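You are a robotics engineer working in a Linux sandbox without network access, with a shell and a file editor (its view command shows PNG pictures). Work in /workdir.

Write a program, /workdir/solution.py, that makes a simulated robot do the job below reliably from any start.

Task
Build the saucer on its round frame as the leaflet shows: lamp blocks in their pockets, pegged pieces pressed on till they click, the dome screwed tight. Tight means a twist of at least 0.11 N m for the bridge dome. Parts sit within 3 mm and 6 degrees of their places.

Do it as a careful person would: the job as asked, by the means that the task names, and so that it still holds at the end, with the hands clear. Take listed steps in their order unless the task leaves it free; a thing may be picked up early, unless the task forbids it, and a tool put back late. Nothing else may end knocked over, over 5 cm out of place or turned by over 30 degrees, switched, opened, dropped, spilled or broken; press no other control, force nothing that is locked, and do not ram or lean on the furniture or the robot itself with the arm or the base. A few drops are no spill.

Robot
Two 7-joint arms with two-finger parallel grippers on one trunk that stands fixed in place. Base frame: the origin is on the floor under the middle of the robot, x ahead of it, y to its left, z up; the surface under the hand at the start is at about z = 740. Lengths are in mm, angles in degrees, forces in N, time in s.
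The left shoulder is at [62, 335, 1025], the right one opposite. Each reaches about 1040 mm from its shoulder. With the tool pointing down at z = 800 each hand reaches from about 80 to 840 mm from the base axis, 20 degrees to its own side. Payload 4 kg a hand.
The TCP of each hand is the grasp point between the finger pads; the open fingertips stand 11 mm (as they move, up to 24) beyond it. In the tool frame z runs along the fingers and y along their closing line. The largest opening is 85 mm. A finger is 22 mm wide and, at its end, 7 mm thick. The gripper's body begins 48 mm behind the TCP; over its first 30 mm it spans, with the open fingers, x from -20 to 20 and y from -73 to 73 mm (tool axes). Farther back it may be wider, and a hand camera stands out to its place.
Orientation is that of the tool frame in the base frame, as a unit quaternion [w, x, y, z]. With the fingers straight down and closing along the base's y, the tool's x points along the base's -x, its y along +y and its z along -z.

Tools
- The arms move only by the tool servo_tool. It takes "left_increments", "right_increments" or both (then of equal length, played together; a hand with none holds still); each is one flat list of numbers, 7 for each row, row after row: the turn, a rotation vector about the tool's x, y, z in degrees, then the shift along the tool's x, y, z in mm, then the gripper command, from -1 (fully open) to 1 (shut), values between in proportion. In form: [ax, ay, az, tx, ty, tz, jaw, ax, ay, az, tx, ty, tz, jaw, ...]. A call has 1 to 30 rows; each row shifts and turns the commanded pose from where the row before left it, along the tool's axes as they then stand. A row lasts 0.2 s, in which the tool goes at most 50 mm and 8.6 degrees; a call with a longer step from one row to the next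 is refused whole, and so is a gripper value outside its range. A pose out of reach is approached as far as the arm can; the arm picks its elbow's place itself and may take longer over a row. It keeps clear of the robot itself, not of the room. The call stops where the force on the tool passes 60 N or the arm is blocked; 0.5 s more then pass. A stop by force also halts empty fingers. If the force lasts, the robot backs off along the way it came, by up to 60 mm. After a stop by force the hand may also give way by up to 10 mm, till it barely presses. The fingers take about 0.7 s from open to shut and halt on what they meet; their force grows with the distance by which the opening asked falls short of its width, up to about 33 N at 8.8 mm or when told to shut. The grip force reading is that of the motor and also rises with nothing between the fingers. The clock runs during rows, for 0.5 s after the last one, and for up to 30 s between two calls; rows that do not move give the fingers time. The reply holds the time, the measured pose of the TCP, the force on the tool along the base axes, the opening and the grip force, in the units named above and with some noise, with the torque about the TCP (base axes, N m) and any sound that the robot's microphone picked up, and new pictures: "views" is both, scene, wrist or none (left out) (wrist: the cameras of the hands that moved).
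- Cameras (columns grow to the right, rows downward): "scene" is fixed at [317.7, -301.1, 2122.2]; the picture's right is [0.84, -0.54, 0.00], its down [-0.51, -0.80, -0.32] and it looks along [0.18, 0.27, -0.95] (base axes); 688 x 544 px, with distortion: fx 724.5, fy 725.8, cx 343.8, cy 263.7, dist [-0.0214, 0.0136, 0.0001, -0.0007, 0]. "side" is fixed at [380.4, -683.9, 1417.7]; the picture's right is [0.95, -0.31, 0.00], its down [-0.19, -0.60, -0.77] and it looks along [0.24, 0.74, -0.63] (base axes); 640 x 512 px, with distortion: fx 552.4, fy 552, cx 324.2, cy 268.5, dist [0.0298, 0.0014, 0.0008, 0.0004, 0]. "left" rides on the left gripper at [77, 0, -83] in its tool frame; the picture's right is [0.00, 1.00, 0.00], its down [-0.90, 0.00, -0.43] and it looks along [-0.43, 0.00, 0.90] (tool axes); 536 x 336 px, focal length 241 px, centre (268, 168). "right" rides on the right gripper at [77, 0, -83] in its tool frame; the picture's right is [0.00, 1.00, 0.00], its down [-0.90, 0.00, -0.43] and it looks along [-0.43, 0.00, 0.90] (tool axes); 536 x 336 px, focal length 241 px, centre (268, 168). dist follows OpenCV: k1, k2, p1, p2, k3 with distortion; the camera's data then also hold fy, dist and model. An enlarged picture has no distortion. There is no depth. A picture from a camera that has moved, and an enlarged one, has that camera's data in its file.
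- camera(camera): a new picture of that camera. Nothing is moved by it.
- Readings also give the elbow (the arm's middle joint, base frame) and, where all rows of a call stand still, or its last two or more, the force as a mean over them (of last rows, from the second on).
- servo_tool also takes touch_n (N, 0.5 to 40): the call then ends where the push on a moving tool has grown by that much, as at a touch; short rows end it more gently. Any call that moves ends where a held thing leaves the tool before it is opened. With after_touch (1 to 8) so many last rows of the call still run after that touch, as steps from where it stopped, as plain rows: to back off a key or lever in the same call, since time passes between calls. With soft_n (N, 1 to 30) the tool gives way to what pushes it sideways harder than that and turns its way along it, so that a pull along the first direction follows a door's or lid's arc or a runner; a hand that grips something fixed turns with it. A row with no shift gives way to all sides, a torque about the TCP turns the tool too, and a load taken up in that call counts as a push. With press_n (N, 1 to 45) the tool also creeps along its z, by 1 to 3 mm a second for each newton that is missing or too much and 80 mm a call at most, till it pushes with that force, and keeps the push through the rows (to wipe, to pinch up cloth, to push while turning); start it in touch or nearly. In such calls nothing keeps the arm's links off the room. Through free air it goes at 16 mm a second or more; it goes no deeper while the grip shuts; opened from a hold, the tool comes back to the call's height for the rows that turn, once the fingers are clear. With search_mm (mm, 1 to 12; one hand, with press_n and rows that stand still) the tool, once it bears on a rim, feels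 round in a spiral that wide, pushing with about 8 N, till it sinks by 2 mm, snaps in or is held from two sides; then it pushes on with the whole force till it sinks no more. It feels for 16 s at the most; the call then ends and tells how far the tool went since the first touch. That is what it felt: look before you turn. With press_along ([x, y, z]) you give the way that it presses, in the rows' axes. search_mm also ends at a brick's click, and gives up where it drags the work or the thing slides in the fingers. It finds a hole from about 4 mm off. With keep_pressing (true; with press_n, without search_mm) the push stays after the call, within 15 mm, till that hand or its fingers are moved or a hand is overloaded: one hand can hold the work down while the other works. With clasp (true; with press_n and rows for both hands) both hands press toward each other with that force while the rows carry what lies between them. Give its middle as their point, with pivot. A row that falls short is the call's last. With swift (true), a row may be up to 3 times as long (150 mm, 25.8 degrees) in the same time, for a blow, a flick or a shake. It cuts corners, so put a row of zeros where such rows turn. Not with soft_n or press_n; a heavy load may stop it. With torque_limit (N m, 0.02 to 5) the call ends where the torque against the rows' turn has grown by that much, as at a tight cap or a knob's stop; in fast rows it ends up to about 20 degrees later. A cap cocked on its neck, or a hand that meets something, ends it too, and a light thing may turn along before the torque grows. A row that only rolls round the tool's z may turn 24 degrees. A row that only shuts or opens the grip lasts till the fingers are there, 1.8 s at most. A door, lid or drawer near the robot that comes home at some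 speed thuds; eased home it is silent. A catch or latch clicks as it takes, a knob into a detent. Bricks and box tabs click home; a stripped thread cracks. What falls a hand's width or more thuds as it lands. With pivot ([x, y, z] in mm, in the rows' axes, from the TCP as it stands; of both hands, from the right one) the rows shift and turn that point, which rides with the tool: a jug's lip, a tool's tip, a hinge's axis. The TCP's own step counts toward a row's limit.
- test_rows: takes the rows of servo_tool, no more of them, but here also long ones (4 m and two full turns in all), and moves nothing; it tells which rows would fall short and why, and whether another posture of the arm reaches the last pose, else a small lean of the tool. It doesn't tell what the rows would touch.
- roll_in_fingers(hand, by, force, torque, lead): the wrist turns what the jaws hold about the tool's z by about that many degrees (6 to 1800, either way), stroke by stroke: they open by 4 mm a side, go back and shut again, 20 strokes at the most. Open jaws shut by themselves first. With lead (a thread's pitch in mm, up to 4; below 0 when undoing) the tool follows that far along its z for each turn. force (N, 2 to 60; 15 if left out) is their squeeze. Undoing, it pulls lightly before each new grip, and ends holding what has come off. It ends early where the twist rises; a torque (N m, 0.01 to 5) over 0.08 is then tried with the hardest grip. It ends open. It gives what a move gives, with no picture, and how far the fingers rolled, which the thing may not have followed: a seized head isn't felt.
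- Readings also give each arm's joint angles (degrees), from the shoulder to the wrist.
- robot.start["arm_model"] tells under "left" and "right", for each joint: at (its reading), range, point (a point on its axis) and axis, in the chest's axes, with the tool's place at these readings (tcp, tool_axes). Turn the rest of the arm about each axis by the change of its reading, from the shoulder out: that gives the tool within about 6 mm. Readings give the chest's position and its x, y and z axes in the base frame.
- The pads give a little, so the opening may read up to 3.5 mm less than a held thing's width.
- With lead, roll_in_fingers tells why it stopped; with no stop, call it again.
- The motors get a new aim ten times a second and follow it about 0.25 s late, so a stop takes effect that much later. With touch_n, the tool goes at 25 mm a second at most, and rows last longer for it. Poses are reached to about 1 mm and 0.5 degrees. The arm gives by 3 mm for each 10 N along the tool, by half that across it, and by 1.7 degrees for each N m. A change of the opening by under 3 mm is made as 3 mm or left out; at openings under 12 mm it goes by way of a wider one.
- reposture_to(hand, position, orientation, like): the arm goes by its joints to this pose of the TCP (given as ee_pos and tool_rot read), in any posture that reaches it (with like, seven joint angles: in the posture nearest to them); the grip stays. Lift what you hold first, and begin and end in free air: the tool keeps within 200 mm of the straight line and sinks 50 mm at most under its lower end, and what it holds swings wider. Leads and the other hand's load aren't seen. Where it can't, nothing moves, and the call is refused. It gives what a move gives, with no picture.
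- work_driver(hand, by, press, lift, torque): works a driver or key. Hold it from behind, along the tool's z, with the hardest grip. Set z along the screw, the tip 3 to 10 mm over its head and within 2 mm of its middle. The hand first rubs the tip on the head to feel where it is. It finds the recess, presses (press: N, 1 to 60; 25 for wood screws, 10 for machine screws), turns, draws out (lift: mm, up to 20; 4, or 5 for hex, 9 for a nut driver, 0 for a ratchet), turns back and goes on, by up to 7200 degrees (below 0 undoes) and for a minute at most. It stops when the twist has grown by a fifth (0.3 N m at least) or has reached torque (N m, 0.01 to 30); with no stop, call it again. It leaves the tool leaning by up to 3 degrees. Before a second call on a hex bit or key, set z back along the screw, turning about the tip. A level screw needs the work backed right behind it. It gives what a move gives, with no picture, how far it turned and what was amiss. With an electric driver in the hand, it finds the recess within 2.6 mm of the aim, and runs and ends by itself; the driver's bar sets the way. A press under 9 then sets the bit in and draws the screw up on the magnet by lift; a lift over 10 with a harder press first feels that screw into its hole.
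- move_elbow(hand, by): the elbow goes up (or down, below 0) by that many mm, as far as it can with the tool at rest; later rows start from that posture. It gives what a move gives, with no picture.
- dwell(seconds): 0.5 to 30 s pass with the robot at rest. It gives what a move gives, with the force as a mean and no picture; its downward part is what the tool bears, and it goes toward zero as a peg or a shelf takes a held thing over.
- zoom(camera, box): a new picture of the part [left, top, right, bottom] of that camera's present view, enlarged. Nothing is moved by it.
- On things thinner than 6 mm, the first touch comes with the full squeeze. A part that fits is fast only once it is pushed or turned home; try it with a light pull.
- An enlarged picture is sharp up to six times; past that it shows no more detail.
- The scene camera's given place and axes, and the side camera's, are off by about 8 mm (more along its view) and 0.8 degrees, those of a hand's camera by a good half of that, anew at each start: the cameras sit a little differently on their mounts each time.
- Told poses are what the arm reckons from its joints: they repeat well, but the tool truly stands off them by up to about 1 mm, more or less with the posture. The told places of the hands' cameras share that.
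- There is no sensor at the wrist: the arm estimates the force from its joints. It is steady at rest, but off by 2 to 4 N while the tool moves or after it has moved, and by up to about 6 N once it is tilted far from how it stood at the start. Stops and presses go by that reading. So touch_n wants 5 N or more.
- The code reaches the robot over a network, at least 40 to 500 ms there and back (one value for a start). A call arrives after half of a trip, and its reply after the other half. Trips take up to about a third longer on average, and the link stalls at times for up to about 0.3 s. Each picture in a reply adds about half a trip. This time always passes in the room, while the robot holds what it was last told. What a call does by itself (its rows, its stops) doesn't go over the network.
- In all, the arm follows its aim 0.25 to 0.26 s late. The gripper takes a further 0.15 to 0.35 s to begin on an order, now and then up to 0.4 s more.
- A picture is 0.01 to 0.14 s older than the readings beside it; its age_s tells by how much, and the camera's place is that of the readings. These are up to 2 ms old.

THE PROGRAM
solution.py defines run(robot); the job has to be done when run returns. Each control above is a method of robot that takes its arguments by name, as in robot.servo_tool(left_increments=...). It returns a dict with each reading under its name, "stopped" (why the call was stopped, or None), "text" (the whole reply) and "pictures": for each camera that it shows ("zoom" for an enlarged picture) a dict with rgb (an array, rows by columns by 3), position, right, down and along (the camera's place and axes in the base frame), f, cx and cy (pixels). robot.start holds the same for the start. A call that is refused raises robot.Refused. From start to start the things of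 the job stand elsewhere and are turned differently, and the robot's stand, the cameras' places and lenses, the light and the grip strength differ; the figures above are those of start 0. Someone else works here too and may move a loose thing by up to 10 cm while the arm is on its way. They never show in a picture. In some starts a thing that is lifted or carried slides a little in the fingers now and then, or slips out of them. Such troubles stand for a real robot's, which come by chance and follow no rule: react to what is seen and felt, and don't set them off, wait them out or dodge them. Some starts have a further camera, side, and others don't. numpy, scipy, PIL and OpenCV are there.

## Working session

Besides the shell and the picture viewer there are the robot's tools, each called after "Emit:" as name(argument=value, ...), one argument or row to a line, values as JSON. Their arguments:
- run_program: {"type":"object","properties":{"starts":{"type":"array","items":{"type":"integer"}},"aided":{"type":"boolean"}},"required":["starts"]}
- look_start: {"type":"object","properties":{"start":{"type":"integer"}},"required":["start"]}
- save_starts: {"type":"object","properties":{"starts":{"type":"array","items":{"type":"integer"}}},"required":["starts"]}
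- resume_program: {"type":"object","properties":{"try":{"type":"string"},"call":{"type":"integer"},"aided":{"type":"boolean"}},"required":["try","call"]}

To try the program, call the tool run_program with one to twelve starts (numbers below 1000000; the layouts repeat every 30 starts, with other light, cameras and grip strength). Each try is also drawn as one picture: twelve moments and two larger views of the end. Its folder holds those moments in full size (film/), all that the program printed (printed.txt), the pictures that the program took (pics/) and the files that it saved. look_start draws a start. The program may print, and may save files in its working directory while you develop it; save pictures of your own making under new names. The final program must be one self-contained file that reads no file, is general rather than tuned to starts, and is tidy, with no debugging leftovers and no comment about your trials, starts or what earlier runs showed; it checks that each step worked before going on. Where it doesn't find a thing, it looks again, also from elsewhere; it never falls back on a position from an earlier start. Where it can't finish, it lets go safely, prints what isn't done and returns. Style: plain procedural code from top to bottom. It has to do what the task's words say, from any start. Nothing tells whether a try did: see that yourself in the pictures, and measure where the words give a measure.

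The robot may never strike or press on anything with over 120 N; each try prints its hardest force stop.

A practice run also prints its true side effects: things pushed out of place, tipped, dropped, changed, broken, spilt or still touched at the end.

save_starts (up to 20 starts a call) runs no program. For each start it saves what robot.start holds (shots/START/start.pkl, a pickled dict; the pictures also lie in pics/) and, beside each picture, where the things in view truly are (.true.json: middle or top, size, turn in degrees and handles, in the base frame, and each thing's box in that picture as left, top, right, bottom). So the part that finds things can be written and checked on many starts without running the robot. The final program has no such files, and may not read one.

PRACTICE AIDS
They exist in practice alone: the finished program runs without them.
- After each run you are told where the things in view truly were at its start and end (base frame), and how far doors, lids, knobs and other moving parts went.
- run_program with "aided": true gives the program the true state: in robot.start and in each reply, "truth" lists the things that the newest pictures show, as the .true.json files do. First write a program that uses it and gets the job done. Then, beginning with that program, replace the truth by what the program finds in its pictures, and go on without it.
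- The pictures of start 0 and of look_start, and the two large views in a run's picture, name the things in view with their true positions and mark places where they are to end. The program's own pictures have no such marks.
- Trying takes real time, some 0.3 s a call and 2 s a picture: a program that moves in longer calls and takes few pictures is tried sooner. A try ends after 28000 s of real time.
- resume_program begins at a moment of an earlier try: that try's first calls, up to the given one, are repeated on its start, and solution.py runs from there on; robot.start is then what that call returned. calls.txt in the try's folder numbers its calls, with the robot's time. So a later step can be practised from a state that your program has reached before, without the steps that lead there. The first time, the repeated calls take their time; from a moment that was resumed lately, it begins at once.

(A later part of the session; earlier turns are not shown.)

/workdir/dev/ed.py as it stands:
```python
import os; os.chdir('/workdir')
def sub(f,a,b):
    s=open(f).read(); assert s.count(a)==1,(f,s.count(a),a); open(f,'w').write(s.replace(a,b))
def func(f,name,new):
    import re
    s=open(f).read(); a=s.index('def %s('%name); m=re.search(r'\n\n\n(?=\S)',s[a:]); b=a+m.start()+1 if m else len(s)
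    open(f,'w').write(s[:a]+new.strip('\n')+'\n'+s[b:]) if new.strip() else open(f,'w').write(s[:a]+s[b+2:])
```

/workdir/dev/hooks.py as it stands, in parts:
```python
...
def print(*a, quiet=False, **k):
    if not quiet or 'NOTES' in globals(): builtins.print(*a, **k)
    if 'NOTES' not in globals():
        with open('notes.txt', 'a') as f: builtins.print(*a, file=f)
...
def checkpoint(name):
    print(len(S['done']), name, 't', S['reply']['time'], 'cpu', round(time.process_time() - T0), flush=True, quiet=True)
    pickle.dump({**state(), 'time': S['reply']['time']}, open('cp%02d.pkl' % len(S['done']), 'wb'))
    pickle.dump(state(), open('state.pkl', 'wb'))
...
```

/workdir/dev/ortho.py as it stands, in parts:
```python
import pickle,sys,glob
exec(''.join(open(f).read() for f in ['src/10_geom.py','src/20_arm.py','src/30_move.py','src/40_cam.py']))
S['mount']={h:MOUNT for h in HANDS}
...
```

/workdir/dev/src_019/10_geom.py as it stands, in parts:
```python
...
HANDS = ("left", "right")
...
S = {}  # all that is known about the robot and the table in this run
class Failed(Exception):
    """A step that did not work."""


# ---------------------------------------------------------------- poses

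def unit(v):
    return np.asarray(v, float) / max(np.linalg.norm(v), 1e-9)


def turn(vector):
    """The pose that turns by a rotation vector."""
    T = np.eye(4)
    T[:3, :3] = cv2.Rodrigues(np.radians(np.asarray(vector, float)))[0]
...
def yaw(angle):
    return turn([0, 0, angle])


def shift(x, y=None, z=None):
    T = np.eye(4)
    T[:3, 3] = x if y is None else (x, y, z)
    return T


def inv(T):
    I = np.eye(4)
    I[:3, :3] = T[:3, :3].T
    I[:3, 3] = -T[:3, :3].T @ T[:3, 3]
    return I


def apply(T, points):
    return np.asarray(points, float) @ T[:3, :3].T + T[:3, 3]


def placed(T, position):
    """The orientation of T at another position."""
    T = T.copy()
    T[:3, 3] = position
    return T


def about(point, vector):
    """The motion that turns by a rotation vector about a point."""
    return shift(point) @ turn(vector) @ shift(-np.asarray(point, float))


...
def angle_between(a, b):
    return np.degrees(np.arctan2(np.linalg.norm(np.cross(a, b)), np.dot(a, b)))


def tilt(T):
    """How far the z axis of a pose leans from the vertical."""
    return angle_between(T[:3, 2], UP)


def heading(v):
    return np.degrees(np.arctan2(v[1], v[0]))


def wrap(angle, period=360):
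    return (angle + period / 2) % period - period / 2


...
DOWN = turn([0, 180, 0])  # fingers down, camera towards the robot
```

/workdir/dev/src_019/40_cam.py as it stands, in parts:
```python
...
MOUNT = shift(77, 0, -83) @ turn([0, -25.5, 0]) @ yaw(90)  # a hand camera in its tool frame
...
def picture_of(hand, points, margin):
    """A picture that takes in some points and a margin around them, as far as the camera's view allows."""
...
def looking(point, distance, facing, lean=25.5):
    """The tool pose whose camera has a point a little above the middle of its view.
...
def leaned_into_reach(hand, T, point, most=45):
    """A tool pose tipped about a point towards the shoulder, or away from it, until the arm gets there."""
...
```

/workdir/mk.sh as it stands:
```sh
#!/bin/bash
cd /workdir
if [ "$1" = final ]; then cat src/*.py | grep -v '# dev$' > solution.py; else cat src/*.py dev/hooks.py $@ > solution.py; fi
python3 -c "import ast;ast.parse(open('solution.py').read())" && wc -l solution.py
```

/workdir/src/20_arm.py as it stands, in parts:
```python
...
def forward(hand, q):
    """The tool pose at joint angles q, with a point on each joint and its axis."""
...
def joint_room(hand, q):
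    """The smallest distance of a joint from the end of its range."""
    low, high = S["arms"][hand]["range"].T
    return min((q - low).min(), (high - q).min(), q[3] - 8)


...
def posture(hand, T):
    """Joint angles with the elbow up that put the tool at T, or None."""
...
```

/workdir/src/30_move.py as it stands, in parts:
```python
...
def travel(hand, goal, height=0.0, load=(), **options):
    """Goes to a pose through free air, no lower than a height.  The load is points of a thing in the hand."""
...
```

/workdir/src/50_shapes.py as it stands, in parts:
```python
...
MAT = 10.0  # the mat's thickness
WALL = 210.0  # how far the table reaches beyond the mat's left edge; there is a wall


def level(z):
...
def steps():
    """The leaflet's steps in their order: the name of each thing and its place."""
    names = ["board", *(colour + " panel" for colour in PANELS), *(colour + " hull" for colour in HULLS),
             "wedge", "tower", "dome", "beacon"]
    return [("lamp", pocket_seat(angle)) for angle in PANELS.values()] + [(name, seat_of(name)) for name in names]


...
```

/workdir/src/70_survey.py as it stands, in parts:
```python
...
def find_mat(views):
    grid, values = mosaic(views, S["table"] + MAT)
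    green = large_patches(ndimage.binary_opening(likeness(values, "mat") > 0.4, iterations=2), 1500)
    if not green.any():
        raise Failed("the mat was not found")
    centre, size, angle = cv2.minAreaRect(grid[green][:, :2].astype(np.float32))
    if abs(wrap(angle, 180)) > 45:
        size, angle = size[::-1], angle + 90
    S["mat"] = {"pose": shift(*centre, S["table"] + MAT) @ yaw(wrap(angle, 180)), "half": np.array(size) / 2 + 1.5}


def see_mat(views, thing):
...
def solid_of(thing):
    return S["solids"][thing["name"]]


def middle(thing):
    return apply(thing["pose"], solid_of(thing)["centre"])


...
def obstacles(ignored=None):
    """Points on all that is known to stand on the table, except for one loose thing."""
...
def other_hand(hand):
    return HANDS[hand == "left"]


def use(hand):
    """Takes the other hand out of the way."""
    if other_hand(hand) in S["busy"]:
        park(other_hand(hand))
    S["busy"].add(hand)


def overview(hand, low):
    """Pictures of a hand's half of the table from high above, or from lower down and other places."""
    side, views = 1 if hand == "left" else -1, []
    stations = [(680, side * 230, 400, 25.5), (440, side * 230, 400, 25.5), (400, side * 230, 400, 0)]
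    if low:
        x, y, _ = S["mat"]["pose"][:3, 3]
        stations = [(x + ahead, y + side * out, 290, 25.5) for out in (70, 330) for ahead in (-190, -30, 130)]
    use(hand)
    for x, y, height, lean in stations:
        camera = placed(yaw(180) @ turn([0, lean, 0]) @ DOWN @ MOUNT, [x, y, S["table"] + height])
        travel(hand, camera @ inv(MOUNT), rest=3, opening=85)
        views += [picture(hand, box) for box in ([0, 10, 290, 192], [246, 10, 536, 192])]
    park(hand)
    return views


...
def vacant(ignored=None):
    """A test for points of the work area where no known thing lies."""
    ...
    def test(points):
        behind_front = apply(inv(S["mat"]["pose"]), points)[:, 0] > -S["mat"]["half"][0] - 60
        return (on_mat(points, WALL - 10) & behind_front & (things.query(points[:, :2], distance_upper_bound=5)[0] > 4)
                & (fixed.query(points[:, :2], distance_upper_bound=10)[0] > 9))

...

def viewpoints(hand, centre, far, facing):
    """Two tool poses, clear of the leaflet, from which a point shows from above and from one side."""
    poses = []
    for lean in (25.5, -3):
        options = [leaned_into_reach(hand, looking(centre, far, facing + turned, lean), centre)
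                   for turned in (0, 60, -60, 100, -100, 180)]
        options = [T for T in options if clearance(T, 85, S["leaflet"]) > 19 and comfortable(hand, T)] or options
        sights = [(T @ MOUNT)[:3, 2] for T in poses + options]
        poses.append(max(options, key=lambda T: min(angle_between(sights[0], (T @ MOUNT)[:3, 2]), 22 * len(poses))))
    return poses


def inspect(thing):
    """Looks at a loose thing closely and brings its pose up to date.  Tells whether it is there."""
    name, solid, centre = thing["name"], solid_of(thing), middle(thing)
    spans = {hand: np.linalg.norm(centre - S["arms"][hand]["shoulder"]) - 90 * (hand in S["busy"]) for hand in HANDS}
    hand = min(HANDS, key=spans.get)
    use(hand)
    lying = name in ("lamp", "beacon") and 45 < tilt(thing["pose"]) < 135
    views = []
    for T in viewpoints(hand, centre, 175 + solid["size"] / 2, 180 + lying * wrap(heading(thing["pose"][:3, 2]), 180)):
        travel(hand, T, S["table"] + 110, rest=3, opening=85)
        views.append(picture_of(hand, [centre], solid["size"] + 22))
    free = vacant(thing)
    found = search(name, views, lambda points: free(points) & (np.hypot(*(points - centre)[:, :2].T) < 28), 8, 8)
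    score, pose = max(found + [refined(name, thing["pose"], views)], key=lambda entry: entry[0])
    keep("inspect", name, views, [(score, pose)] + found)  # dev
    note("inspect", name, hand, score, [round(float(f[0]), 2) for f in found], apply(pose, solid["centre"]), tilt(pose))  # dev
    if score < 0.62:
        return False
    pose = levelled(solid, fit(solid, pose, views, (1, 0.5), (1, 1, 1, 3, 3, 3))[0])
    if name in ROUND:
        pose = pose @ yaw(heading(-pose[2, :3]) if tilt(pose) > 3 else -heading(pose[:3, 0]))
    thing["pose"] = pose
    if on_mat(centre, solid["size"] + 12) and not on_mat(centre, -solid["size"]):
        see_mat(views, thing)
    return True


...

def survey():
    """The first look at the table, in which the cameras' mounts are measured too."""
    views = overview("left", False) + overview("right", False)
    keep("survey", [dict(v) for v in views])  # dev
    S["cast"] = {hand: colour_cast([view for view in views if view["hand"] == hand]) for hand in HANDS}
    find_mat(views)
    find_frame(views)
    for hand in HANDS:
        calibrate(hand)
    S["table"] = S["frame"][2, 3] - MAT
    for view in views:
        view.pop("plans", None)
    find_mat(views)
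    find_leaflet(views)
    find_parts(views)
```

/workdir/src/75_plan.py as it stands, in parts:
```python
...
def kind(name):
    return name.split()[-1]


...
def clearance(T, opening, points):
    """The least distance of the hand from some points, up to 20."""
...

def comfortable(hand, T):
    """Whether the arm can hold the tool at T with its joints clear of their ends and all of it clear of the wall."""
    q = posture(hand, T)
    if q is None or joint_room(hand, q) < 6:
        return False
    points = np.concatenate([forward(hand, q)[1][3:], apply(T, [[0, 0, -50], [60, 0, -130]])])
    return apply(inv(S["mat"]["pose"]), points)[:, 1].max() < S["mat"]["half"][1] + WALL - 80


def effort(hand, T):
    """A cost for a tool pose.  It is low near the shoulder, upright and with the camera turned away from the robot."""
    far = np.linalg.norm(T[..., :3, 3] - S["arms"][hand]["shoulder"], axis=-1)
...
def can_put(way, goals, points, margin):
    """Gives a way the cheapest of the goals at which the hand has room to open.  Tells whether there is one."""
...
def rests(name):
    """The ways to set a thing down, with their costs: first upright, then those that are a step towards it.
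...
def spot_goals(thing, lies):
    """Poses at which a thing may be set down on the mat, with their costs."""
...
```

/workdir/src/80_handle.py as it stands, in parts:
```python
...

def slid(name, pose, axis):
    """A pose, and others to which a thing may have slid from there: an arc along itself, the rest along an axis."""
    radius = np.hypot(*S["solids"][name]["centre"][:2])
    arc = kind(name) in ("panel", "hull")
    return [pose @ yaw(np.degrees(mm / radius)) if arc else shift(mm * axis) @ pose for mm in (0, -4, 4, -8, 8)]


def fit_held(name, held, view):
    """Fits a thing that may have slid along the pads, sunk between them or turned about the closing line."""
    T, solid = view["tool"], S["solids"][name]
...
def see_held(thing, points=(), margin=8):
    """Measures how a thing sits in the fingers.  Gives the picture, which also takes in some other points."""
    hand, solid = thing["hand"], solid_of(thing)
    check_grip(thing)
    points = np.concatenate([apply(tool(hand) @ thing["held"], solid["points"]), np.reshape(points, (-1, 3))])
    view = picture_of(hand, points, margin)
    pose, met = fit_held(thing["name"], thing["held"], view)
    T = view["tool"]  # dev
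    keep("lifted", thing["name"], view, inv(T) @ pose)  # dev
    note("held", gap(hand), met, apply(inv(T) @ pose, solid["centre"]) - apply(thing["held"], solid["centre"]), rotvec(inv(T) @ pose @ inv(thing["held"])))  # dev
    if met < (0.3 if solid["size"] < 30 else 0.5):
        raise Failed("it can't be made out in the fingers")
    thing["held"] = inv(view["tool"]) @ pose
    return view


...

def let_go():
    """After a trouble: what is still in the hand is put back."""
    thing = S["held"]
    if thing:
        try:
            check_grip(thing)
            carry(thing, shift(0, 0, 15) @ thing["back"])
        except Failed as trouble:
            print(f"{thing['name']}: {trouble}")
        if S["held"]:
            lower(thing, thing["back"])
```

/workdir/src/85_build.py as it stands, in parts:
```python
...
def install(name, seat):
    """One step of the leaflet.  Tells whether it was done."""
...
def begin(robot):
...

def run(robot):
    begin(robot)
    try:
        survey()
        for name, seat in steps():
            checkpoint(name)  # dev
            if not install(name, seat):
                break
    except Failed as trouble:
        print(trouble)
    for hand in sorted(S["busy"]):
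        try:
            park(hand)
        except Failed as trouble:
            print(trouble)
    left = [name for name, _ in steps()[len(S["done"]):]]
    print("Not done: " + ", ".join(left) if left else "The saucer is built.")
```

View /workdir/v/a.png

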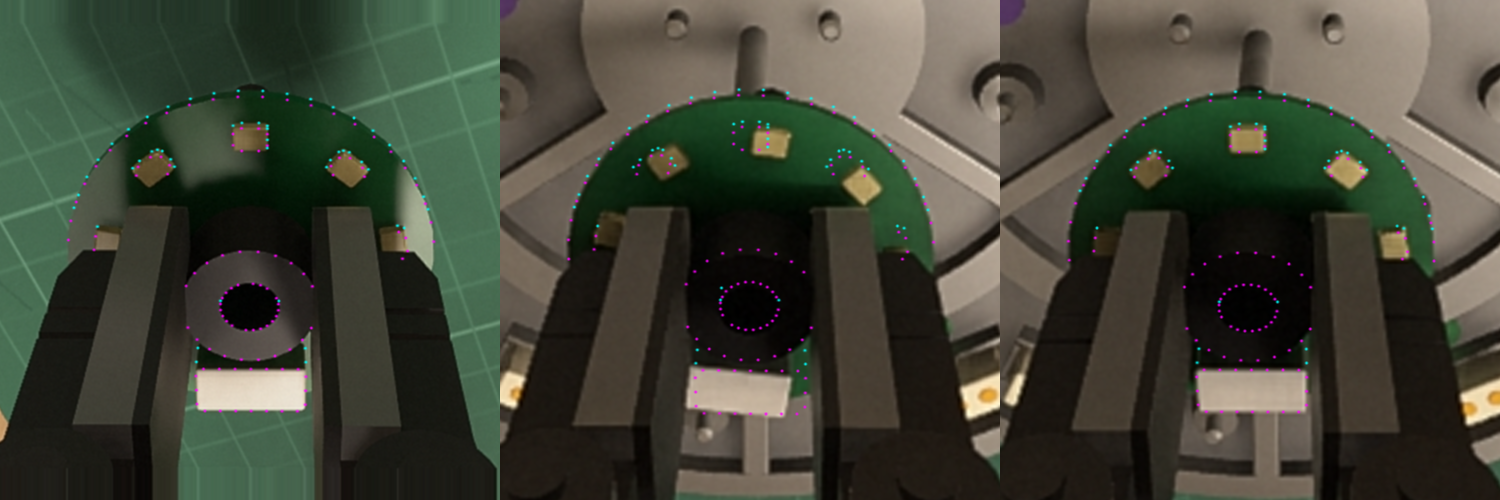

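```bash
cd /workdir && python - <<'E'
exec(open('dev/ed.py').read())
func('src/80_handle.py','slid','''
def slid(name, pose, axis):
    """A pose, and others to which a thing may have slid from there: an arc along itself, the rest along an axis."""
    slides = (0, -4, 4, -8, 8)
    if kind(name) in ("panel", "hull"):
        return [pose @ yaw(np.degrees(mm / np.hypot(*S["solids"][name]["centre"][:2]))) for mm in slides]
    spun = [pose @ yaw(angle) for angle in (-7, 7, -14, 14)] if name == "board" else []
    return [shift(mm * axis) @ pose for mm in slides] + spun
''')
sub('src/80_handle.py','if met < (0.3 if solid["size"] < 30 else 0.5):','if met < (0.3 if solid["size"] < 15 else 0.5):')
func('src/80_handle.py','let_go','''
def let_go():
    """After a trouble: what is still in the hand is set down on a free spot, or else where it came from."""
    thing = S["held"]
    if thing and attempt(check_grip, thing):
        way = {"hand": thing["hand"], "pose": inv(thing["held"]), "width": thing["width"], "goal": thing["back"]}
        for lies in rests(thing["name"]):
            if can_put(way, spot_goals(thing, lies), obstacles(), 3):
                break
        attempt(carry, thing, shift(0, 0, 15) @ way["goal"])
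        if S["held"]:
            attempt(lower, thing, way["goal"])
''')
sub('src/10_geom.py','''    """A step that did not work."""
''','''    """A step that did not work."""


def attempt(step, *arguments):
    """Takes a step and tells whether it worked.  If not, it prints why."""
    try:
        step(*arguments)
    except Failed as trouble:
        print(trouble)
        return False
    return True
''')
func('src/85_build.py','run','''
def run(robot):
    begin(robot)
    if attempt(survey, False) or attempt(survey, True):
        for name, seat in steps():
            checkpoint(name)  # dev
            if not install(name, seat):
                break
    for hand in sorted(S["busy"]):
        attempt(park, hand)
    left = [name for name, _ in steps()[len(S["done"]):]]
    print("Not done: " + ", ".join(left) if left else "The saucer is built.")
''')
f='src/70_survey.py'
sub(f,'''def survey():
    """The first look at the table, in which the cameras' mounts are measured too."""
    views = overview("left", False) + overview("right", False)''','''def survey(low):
    """The first look at the table, in which the cameras' mounts are measured too."""
    views = overview("left", low) + overview("right", low)''')
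sub(f,'''        x, y, _ = S["mat"]["pose"][:3, 3]
''','''        x, y = S["mat"]["pose"][:2, 3] if "mat" in S else (520, 0)
''')
sub(f,'''"half": np.array(size) / 2 + 1.5}
''','''"half": np.array(size) / 2 + 1.5}
    S["solids"].pop("mat", None)
''')
sub(f,'> -S["mat"]["half"][0] - 60','> -S["mat"]["half"][0] - APRON')
sub('src/50_shapes.py','''there is a wall
''','''there is a wall
APRON = 40.0  # how far it reaches beyond the mat's front edge
''')
func(f,'park','''
def parking(hand):
    return placed(yaw(180) @ DOWN, [340, 400 if hand == "left" else -400, S["table"] + 250])


def park(hand):
    travel(hand, parking(hand), S["table"] + 150, opening=85)
    S["busy"].discard(hand)
''')
func(f,'viewpoints','''
def viewpoints(hand, centre, far, facing):
    """Two tool poses from which a point shows from above and from one side, or none if the hand has no room."""
    poses = []
    for lean in (25.5, -3):
        for roll in (0, 15, -15, 30, -30):
            options = [about(centre, [roll, 0, 0]) @ looking(centre, far, facing + turned, lean)
                       for turned in (0, 60, -60, 100, -100, 180)]
            options = [leaned_into_reach(hand, T, centre) for T in options]
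            options = [T for T in options if clearance(T, 85, S["leaflet"]) > 19 and comfortable(hand, T)]
            if options:
                break
        else:
            return []
        sights = [(T @ MOUNT)[:3, 2] for T in poses + options]
        poses.append(max(options, key=lambda T: min(angle_between(sights[0], (T @ MOUNT)[:3, 2]), 22 * len(poses))))
    return poses


def close_views(thing):
    """Two close pictures of a thing, by the nearer hand if it has room."""
    centre, size = middle(thing), solid_of(thing)["size"]
    lying = thing["name"] in ("lamp", "beacon") and 45 < tilt(thing["pose"]) < 135
    facing = 180 + lying * wrap(heading(thing["pose"][:3, 2]), 180)
    spans = {hand: np.linalg.norm(centre - S["arms"][hand]["shoulder"]) - 90 * (hand in S["busy"]) for hand in HANDS}
    views = []
    for hand in sorted(HANDS, key=spans.get):
        for T in viewpoints(hand, centre, 175 + size / 2, facing):
            use(hand)
            travel(hand, T, S["table"] + 110, rest=3, opening=85)
            views.append(picture_of(hand, [centre], size + 22))
        if views:
            break
    return views
''')
s=open(f).read()
a=s.index('    spans = {hand', s.index('def inspect(')); b=s.index('    free = vacant(thing)')
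s=s[:a]+'''    views = close_views(thing)
    hand = views and views[0]["hand"]  # dev
'''+s[b:]
open(f,'w').write(s)
func('src/75_plan.py','comfortable','''
def comfortable(hand, T):
    """Whether the arm can hold the tool at T with its joints clear of their ends, off the wall and the parked hand."""
    q = posture(hand, T)
    if q is None or joint_room(hand, q) < 6:
        return False
    points = np.concatenate([forward(hand, q)[1][3:], apply(T, [[0, 0, -50], [60, 0, -130]])])
    parked = apply(parking(other_hand(hand)), [[0, 0, -back] for back in range(0, 400, 50)])
    return (apply(inv(S["mat"]["pose"]), points)[:, 1].max() < S["mat"]["half"][1] + WALL - 80
            and np.linalg.norm(points[:, None] - parked, axis=2).min() > 180)
''')
E
sed -n '/^def inspect/,/^def missing/p' src/70_survey.py; cat dev/t7.py
```

```text
def inspect(thing):
    """Looks at a loose thing closely and brings its pose up to date.  Tells whether it is there."""
    name, solid, centre = thing["name"], solid_of(thing), middle(thing)
    views = close_views(thing)
    hand = views and views[0]["hand"]  # dev
    free = vacant(thing)
    found = search(name, views, lambda points: free(points) & (np.hypot(*(points - centre)[:, :2].T) < 28), 8, 8)
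    score, pose = max(found + [refined(name, thing["pose"], views)], key=lambda entry: entry[0])
    keep("inspect", name, views, [(score, pose)] + found)  # dev
    note("inspect", name, hand, score, [round(float(f[0]), 2) for f in found], apply(pose, solid["centre"]), tilt(pose))  # dev
    if score < 0.62:
        return False
    pose = levelled(solid, fit(solid, pose, views, (1, 0.5), (1, 1, 1, 3, 3, 3))[0])
    if name in ROUND:
        pose = pose @ yaw(heading(-pose[2, :3]) if tilt(pose) > 3 else -heading(pose[:3, 0]))
    thing["pose"] = pose
    if on_mat(centre, solid["size"] + 12) and not on_mat(centre, -solid["size"]):
        see_mat(views, thing)
    return True


def missing(name):
exec(open('/workdir/dev/lib.py').read())
# offline find_parts on recorded surveys; inspect replaced by an oracle
def inspect(thing):
    sc=refined(thing['name'],thing['pose'],V)[0]
    ok=any(np.linalg.norm(middle(thing)[:2]-p[:2])<20 for n,p in KNOWN if n==thing['name'])
    if not ok or sc<.6: INS.append((thing['name'],ok,float(round(sc,2)),middle(thing).round().tolist()))
    return ok
note=lambda *a: None
EXTRA={18:[('lamp',(319,-70,752)),('wedge',(447,-490,760))],24:[('board',(517,-415,754))],22:[('purple hull',(811,-366,754)),('beacon',(805,-290,746))]}
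for run in sys.argv[1:]:
    restore(f'runs/{run}/cp00.pkl'); old=S['loose']; INS=[]; s=int(run.split('start')[1])
    KNOWN=[(t['name'],middle(t)) for t in old if not on_frame(middle(t))]+[(n,np.array(p)) for n,p in EXTRA.get(s,[])]+[(tname(t['name']),np.array(t['centre'])) for t in truth(s)]
    V=records(run)[0][1]; t=time.process_time()
    find_leaflet(V); find_parts(V)
    print(run,len(old),len(S['loose']),round(time.process_time()-t),INS,[n for n in KIT if missing(n)])
    for th in S['loose']:
        d=min([np.linalg.norm(middle(th)[:2]-p[:2]) for n,p in KNOWN if n==th['name']]+[999])
        if d>8: print('   new',th['name'],middle(th).round(),round(tilt(th['pose'])))
```

```bash
cd /workdir && ./mk.sh && python -c "import ast;ast.parse(open('solution.py').read())" && python -m pyflakes solution.py 2>/dev/null | head
```

```text
2215 solution.py
```

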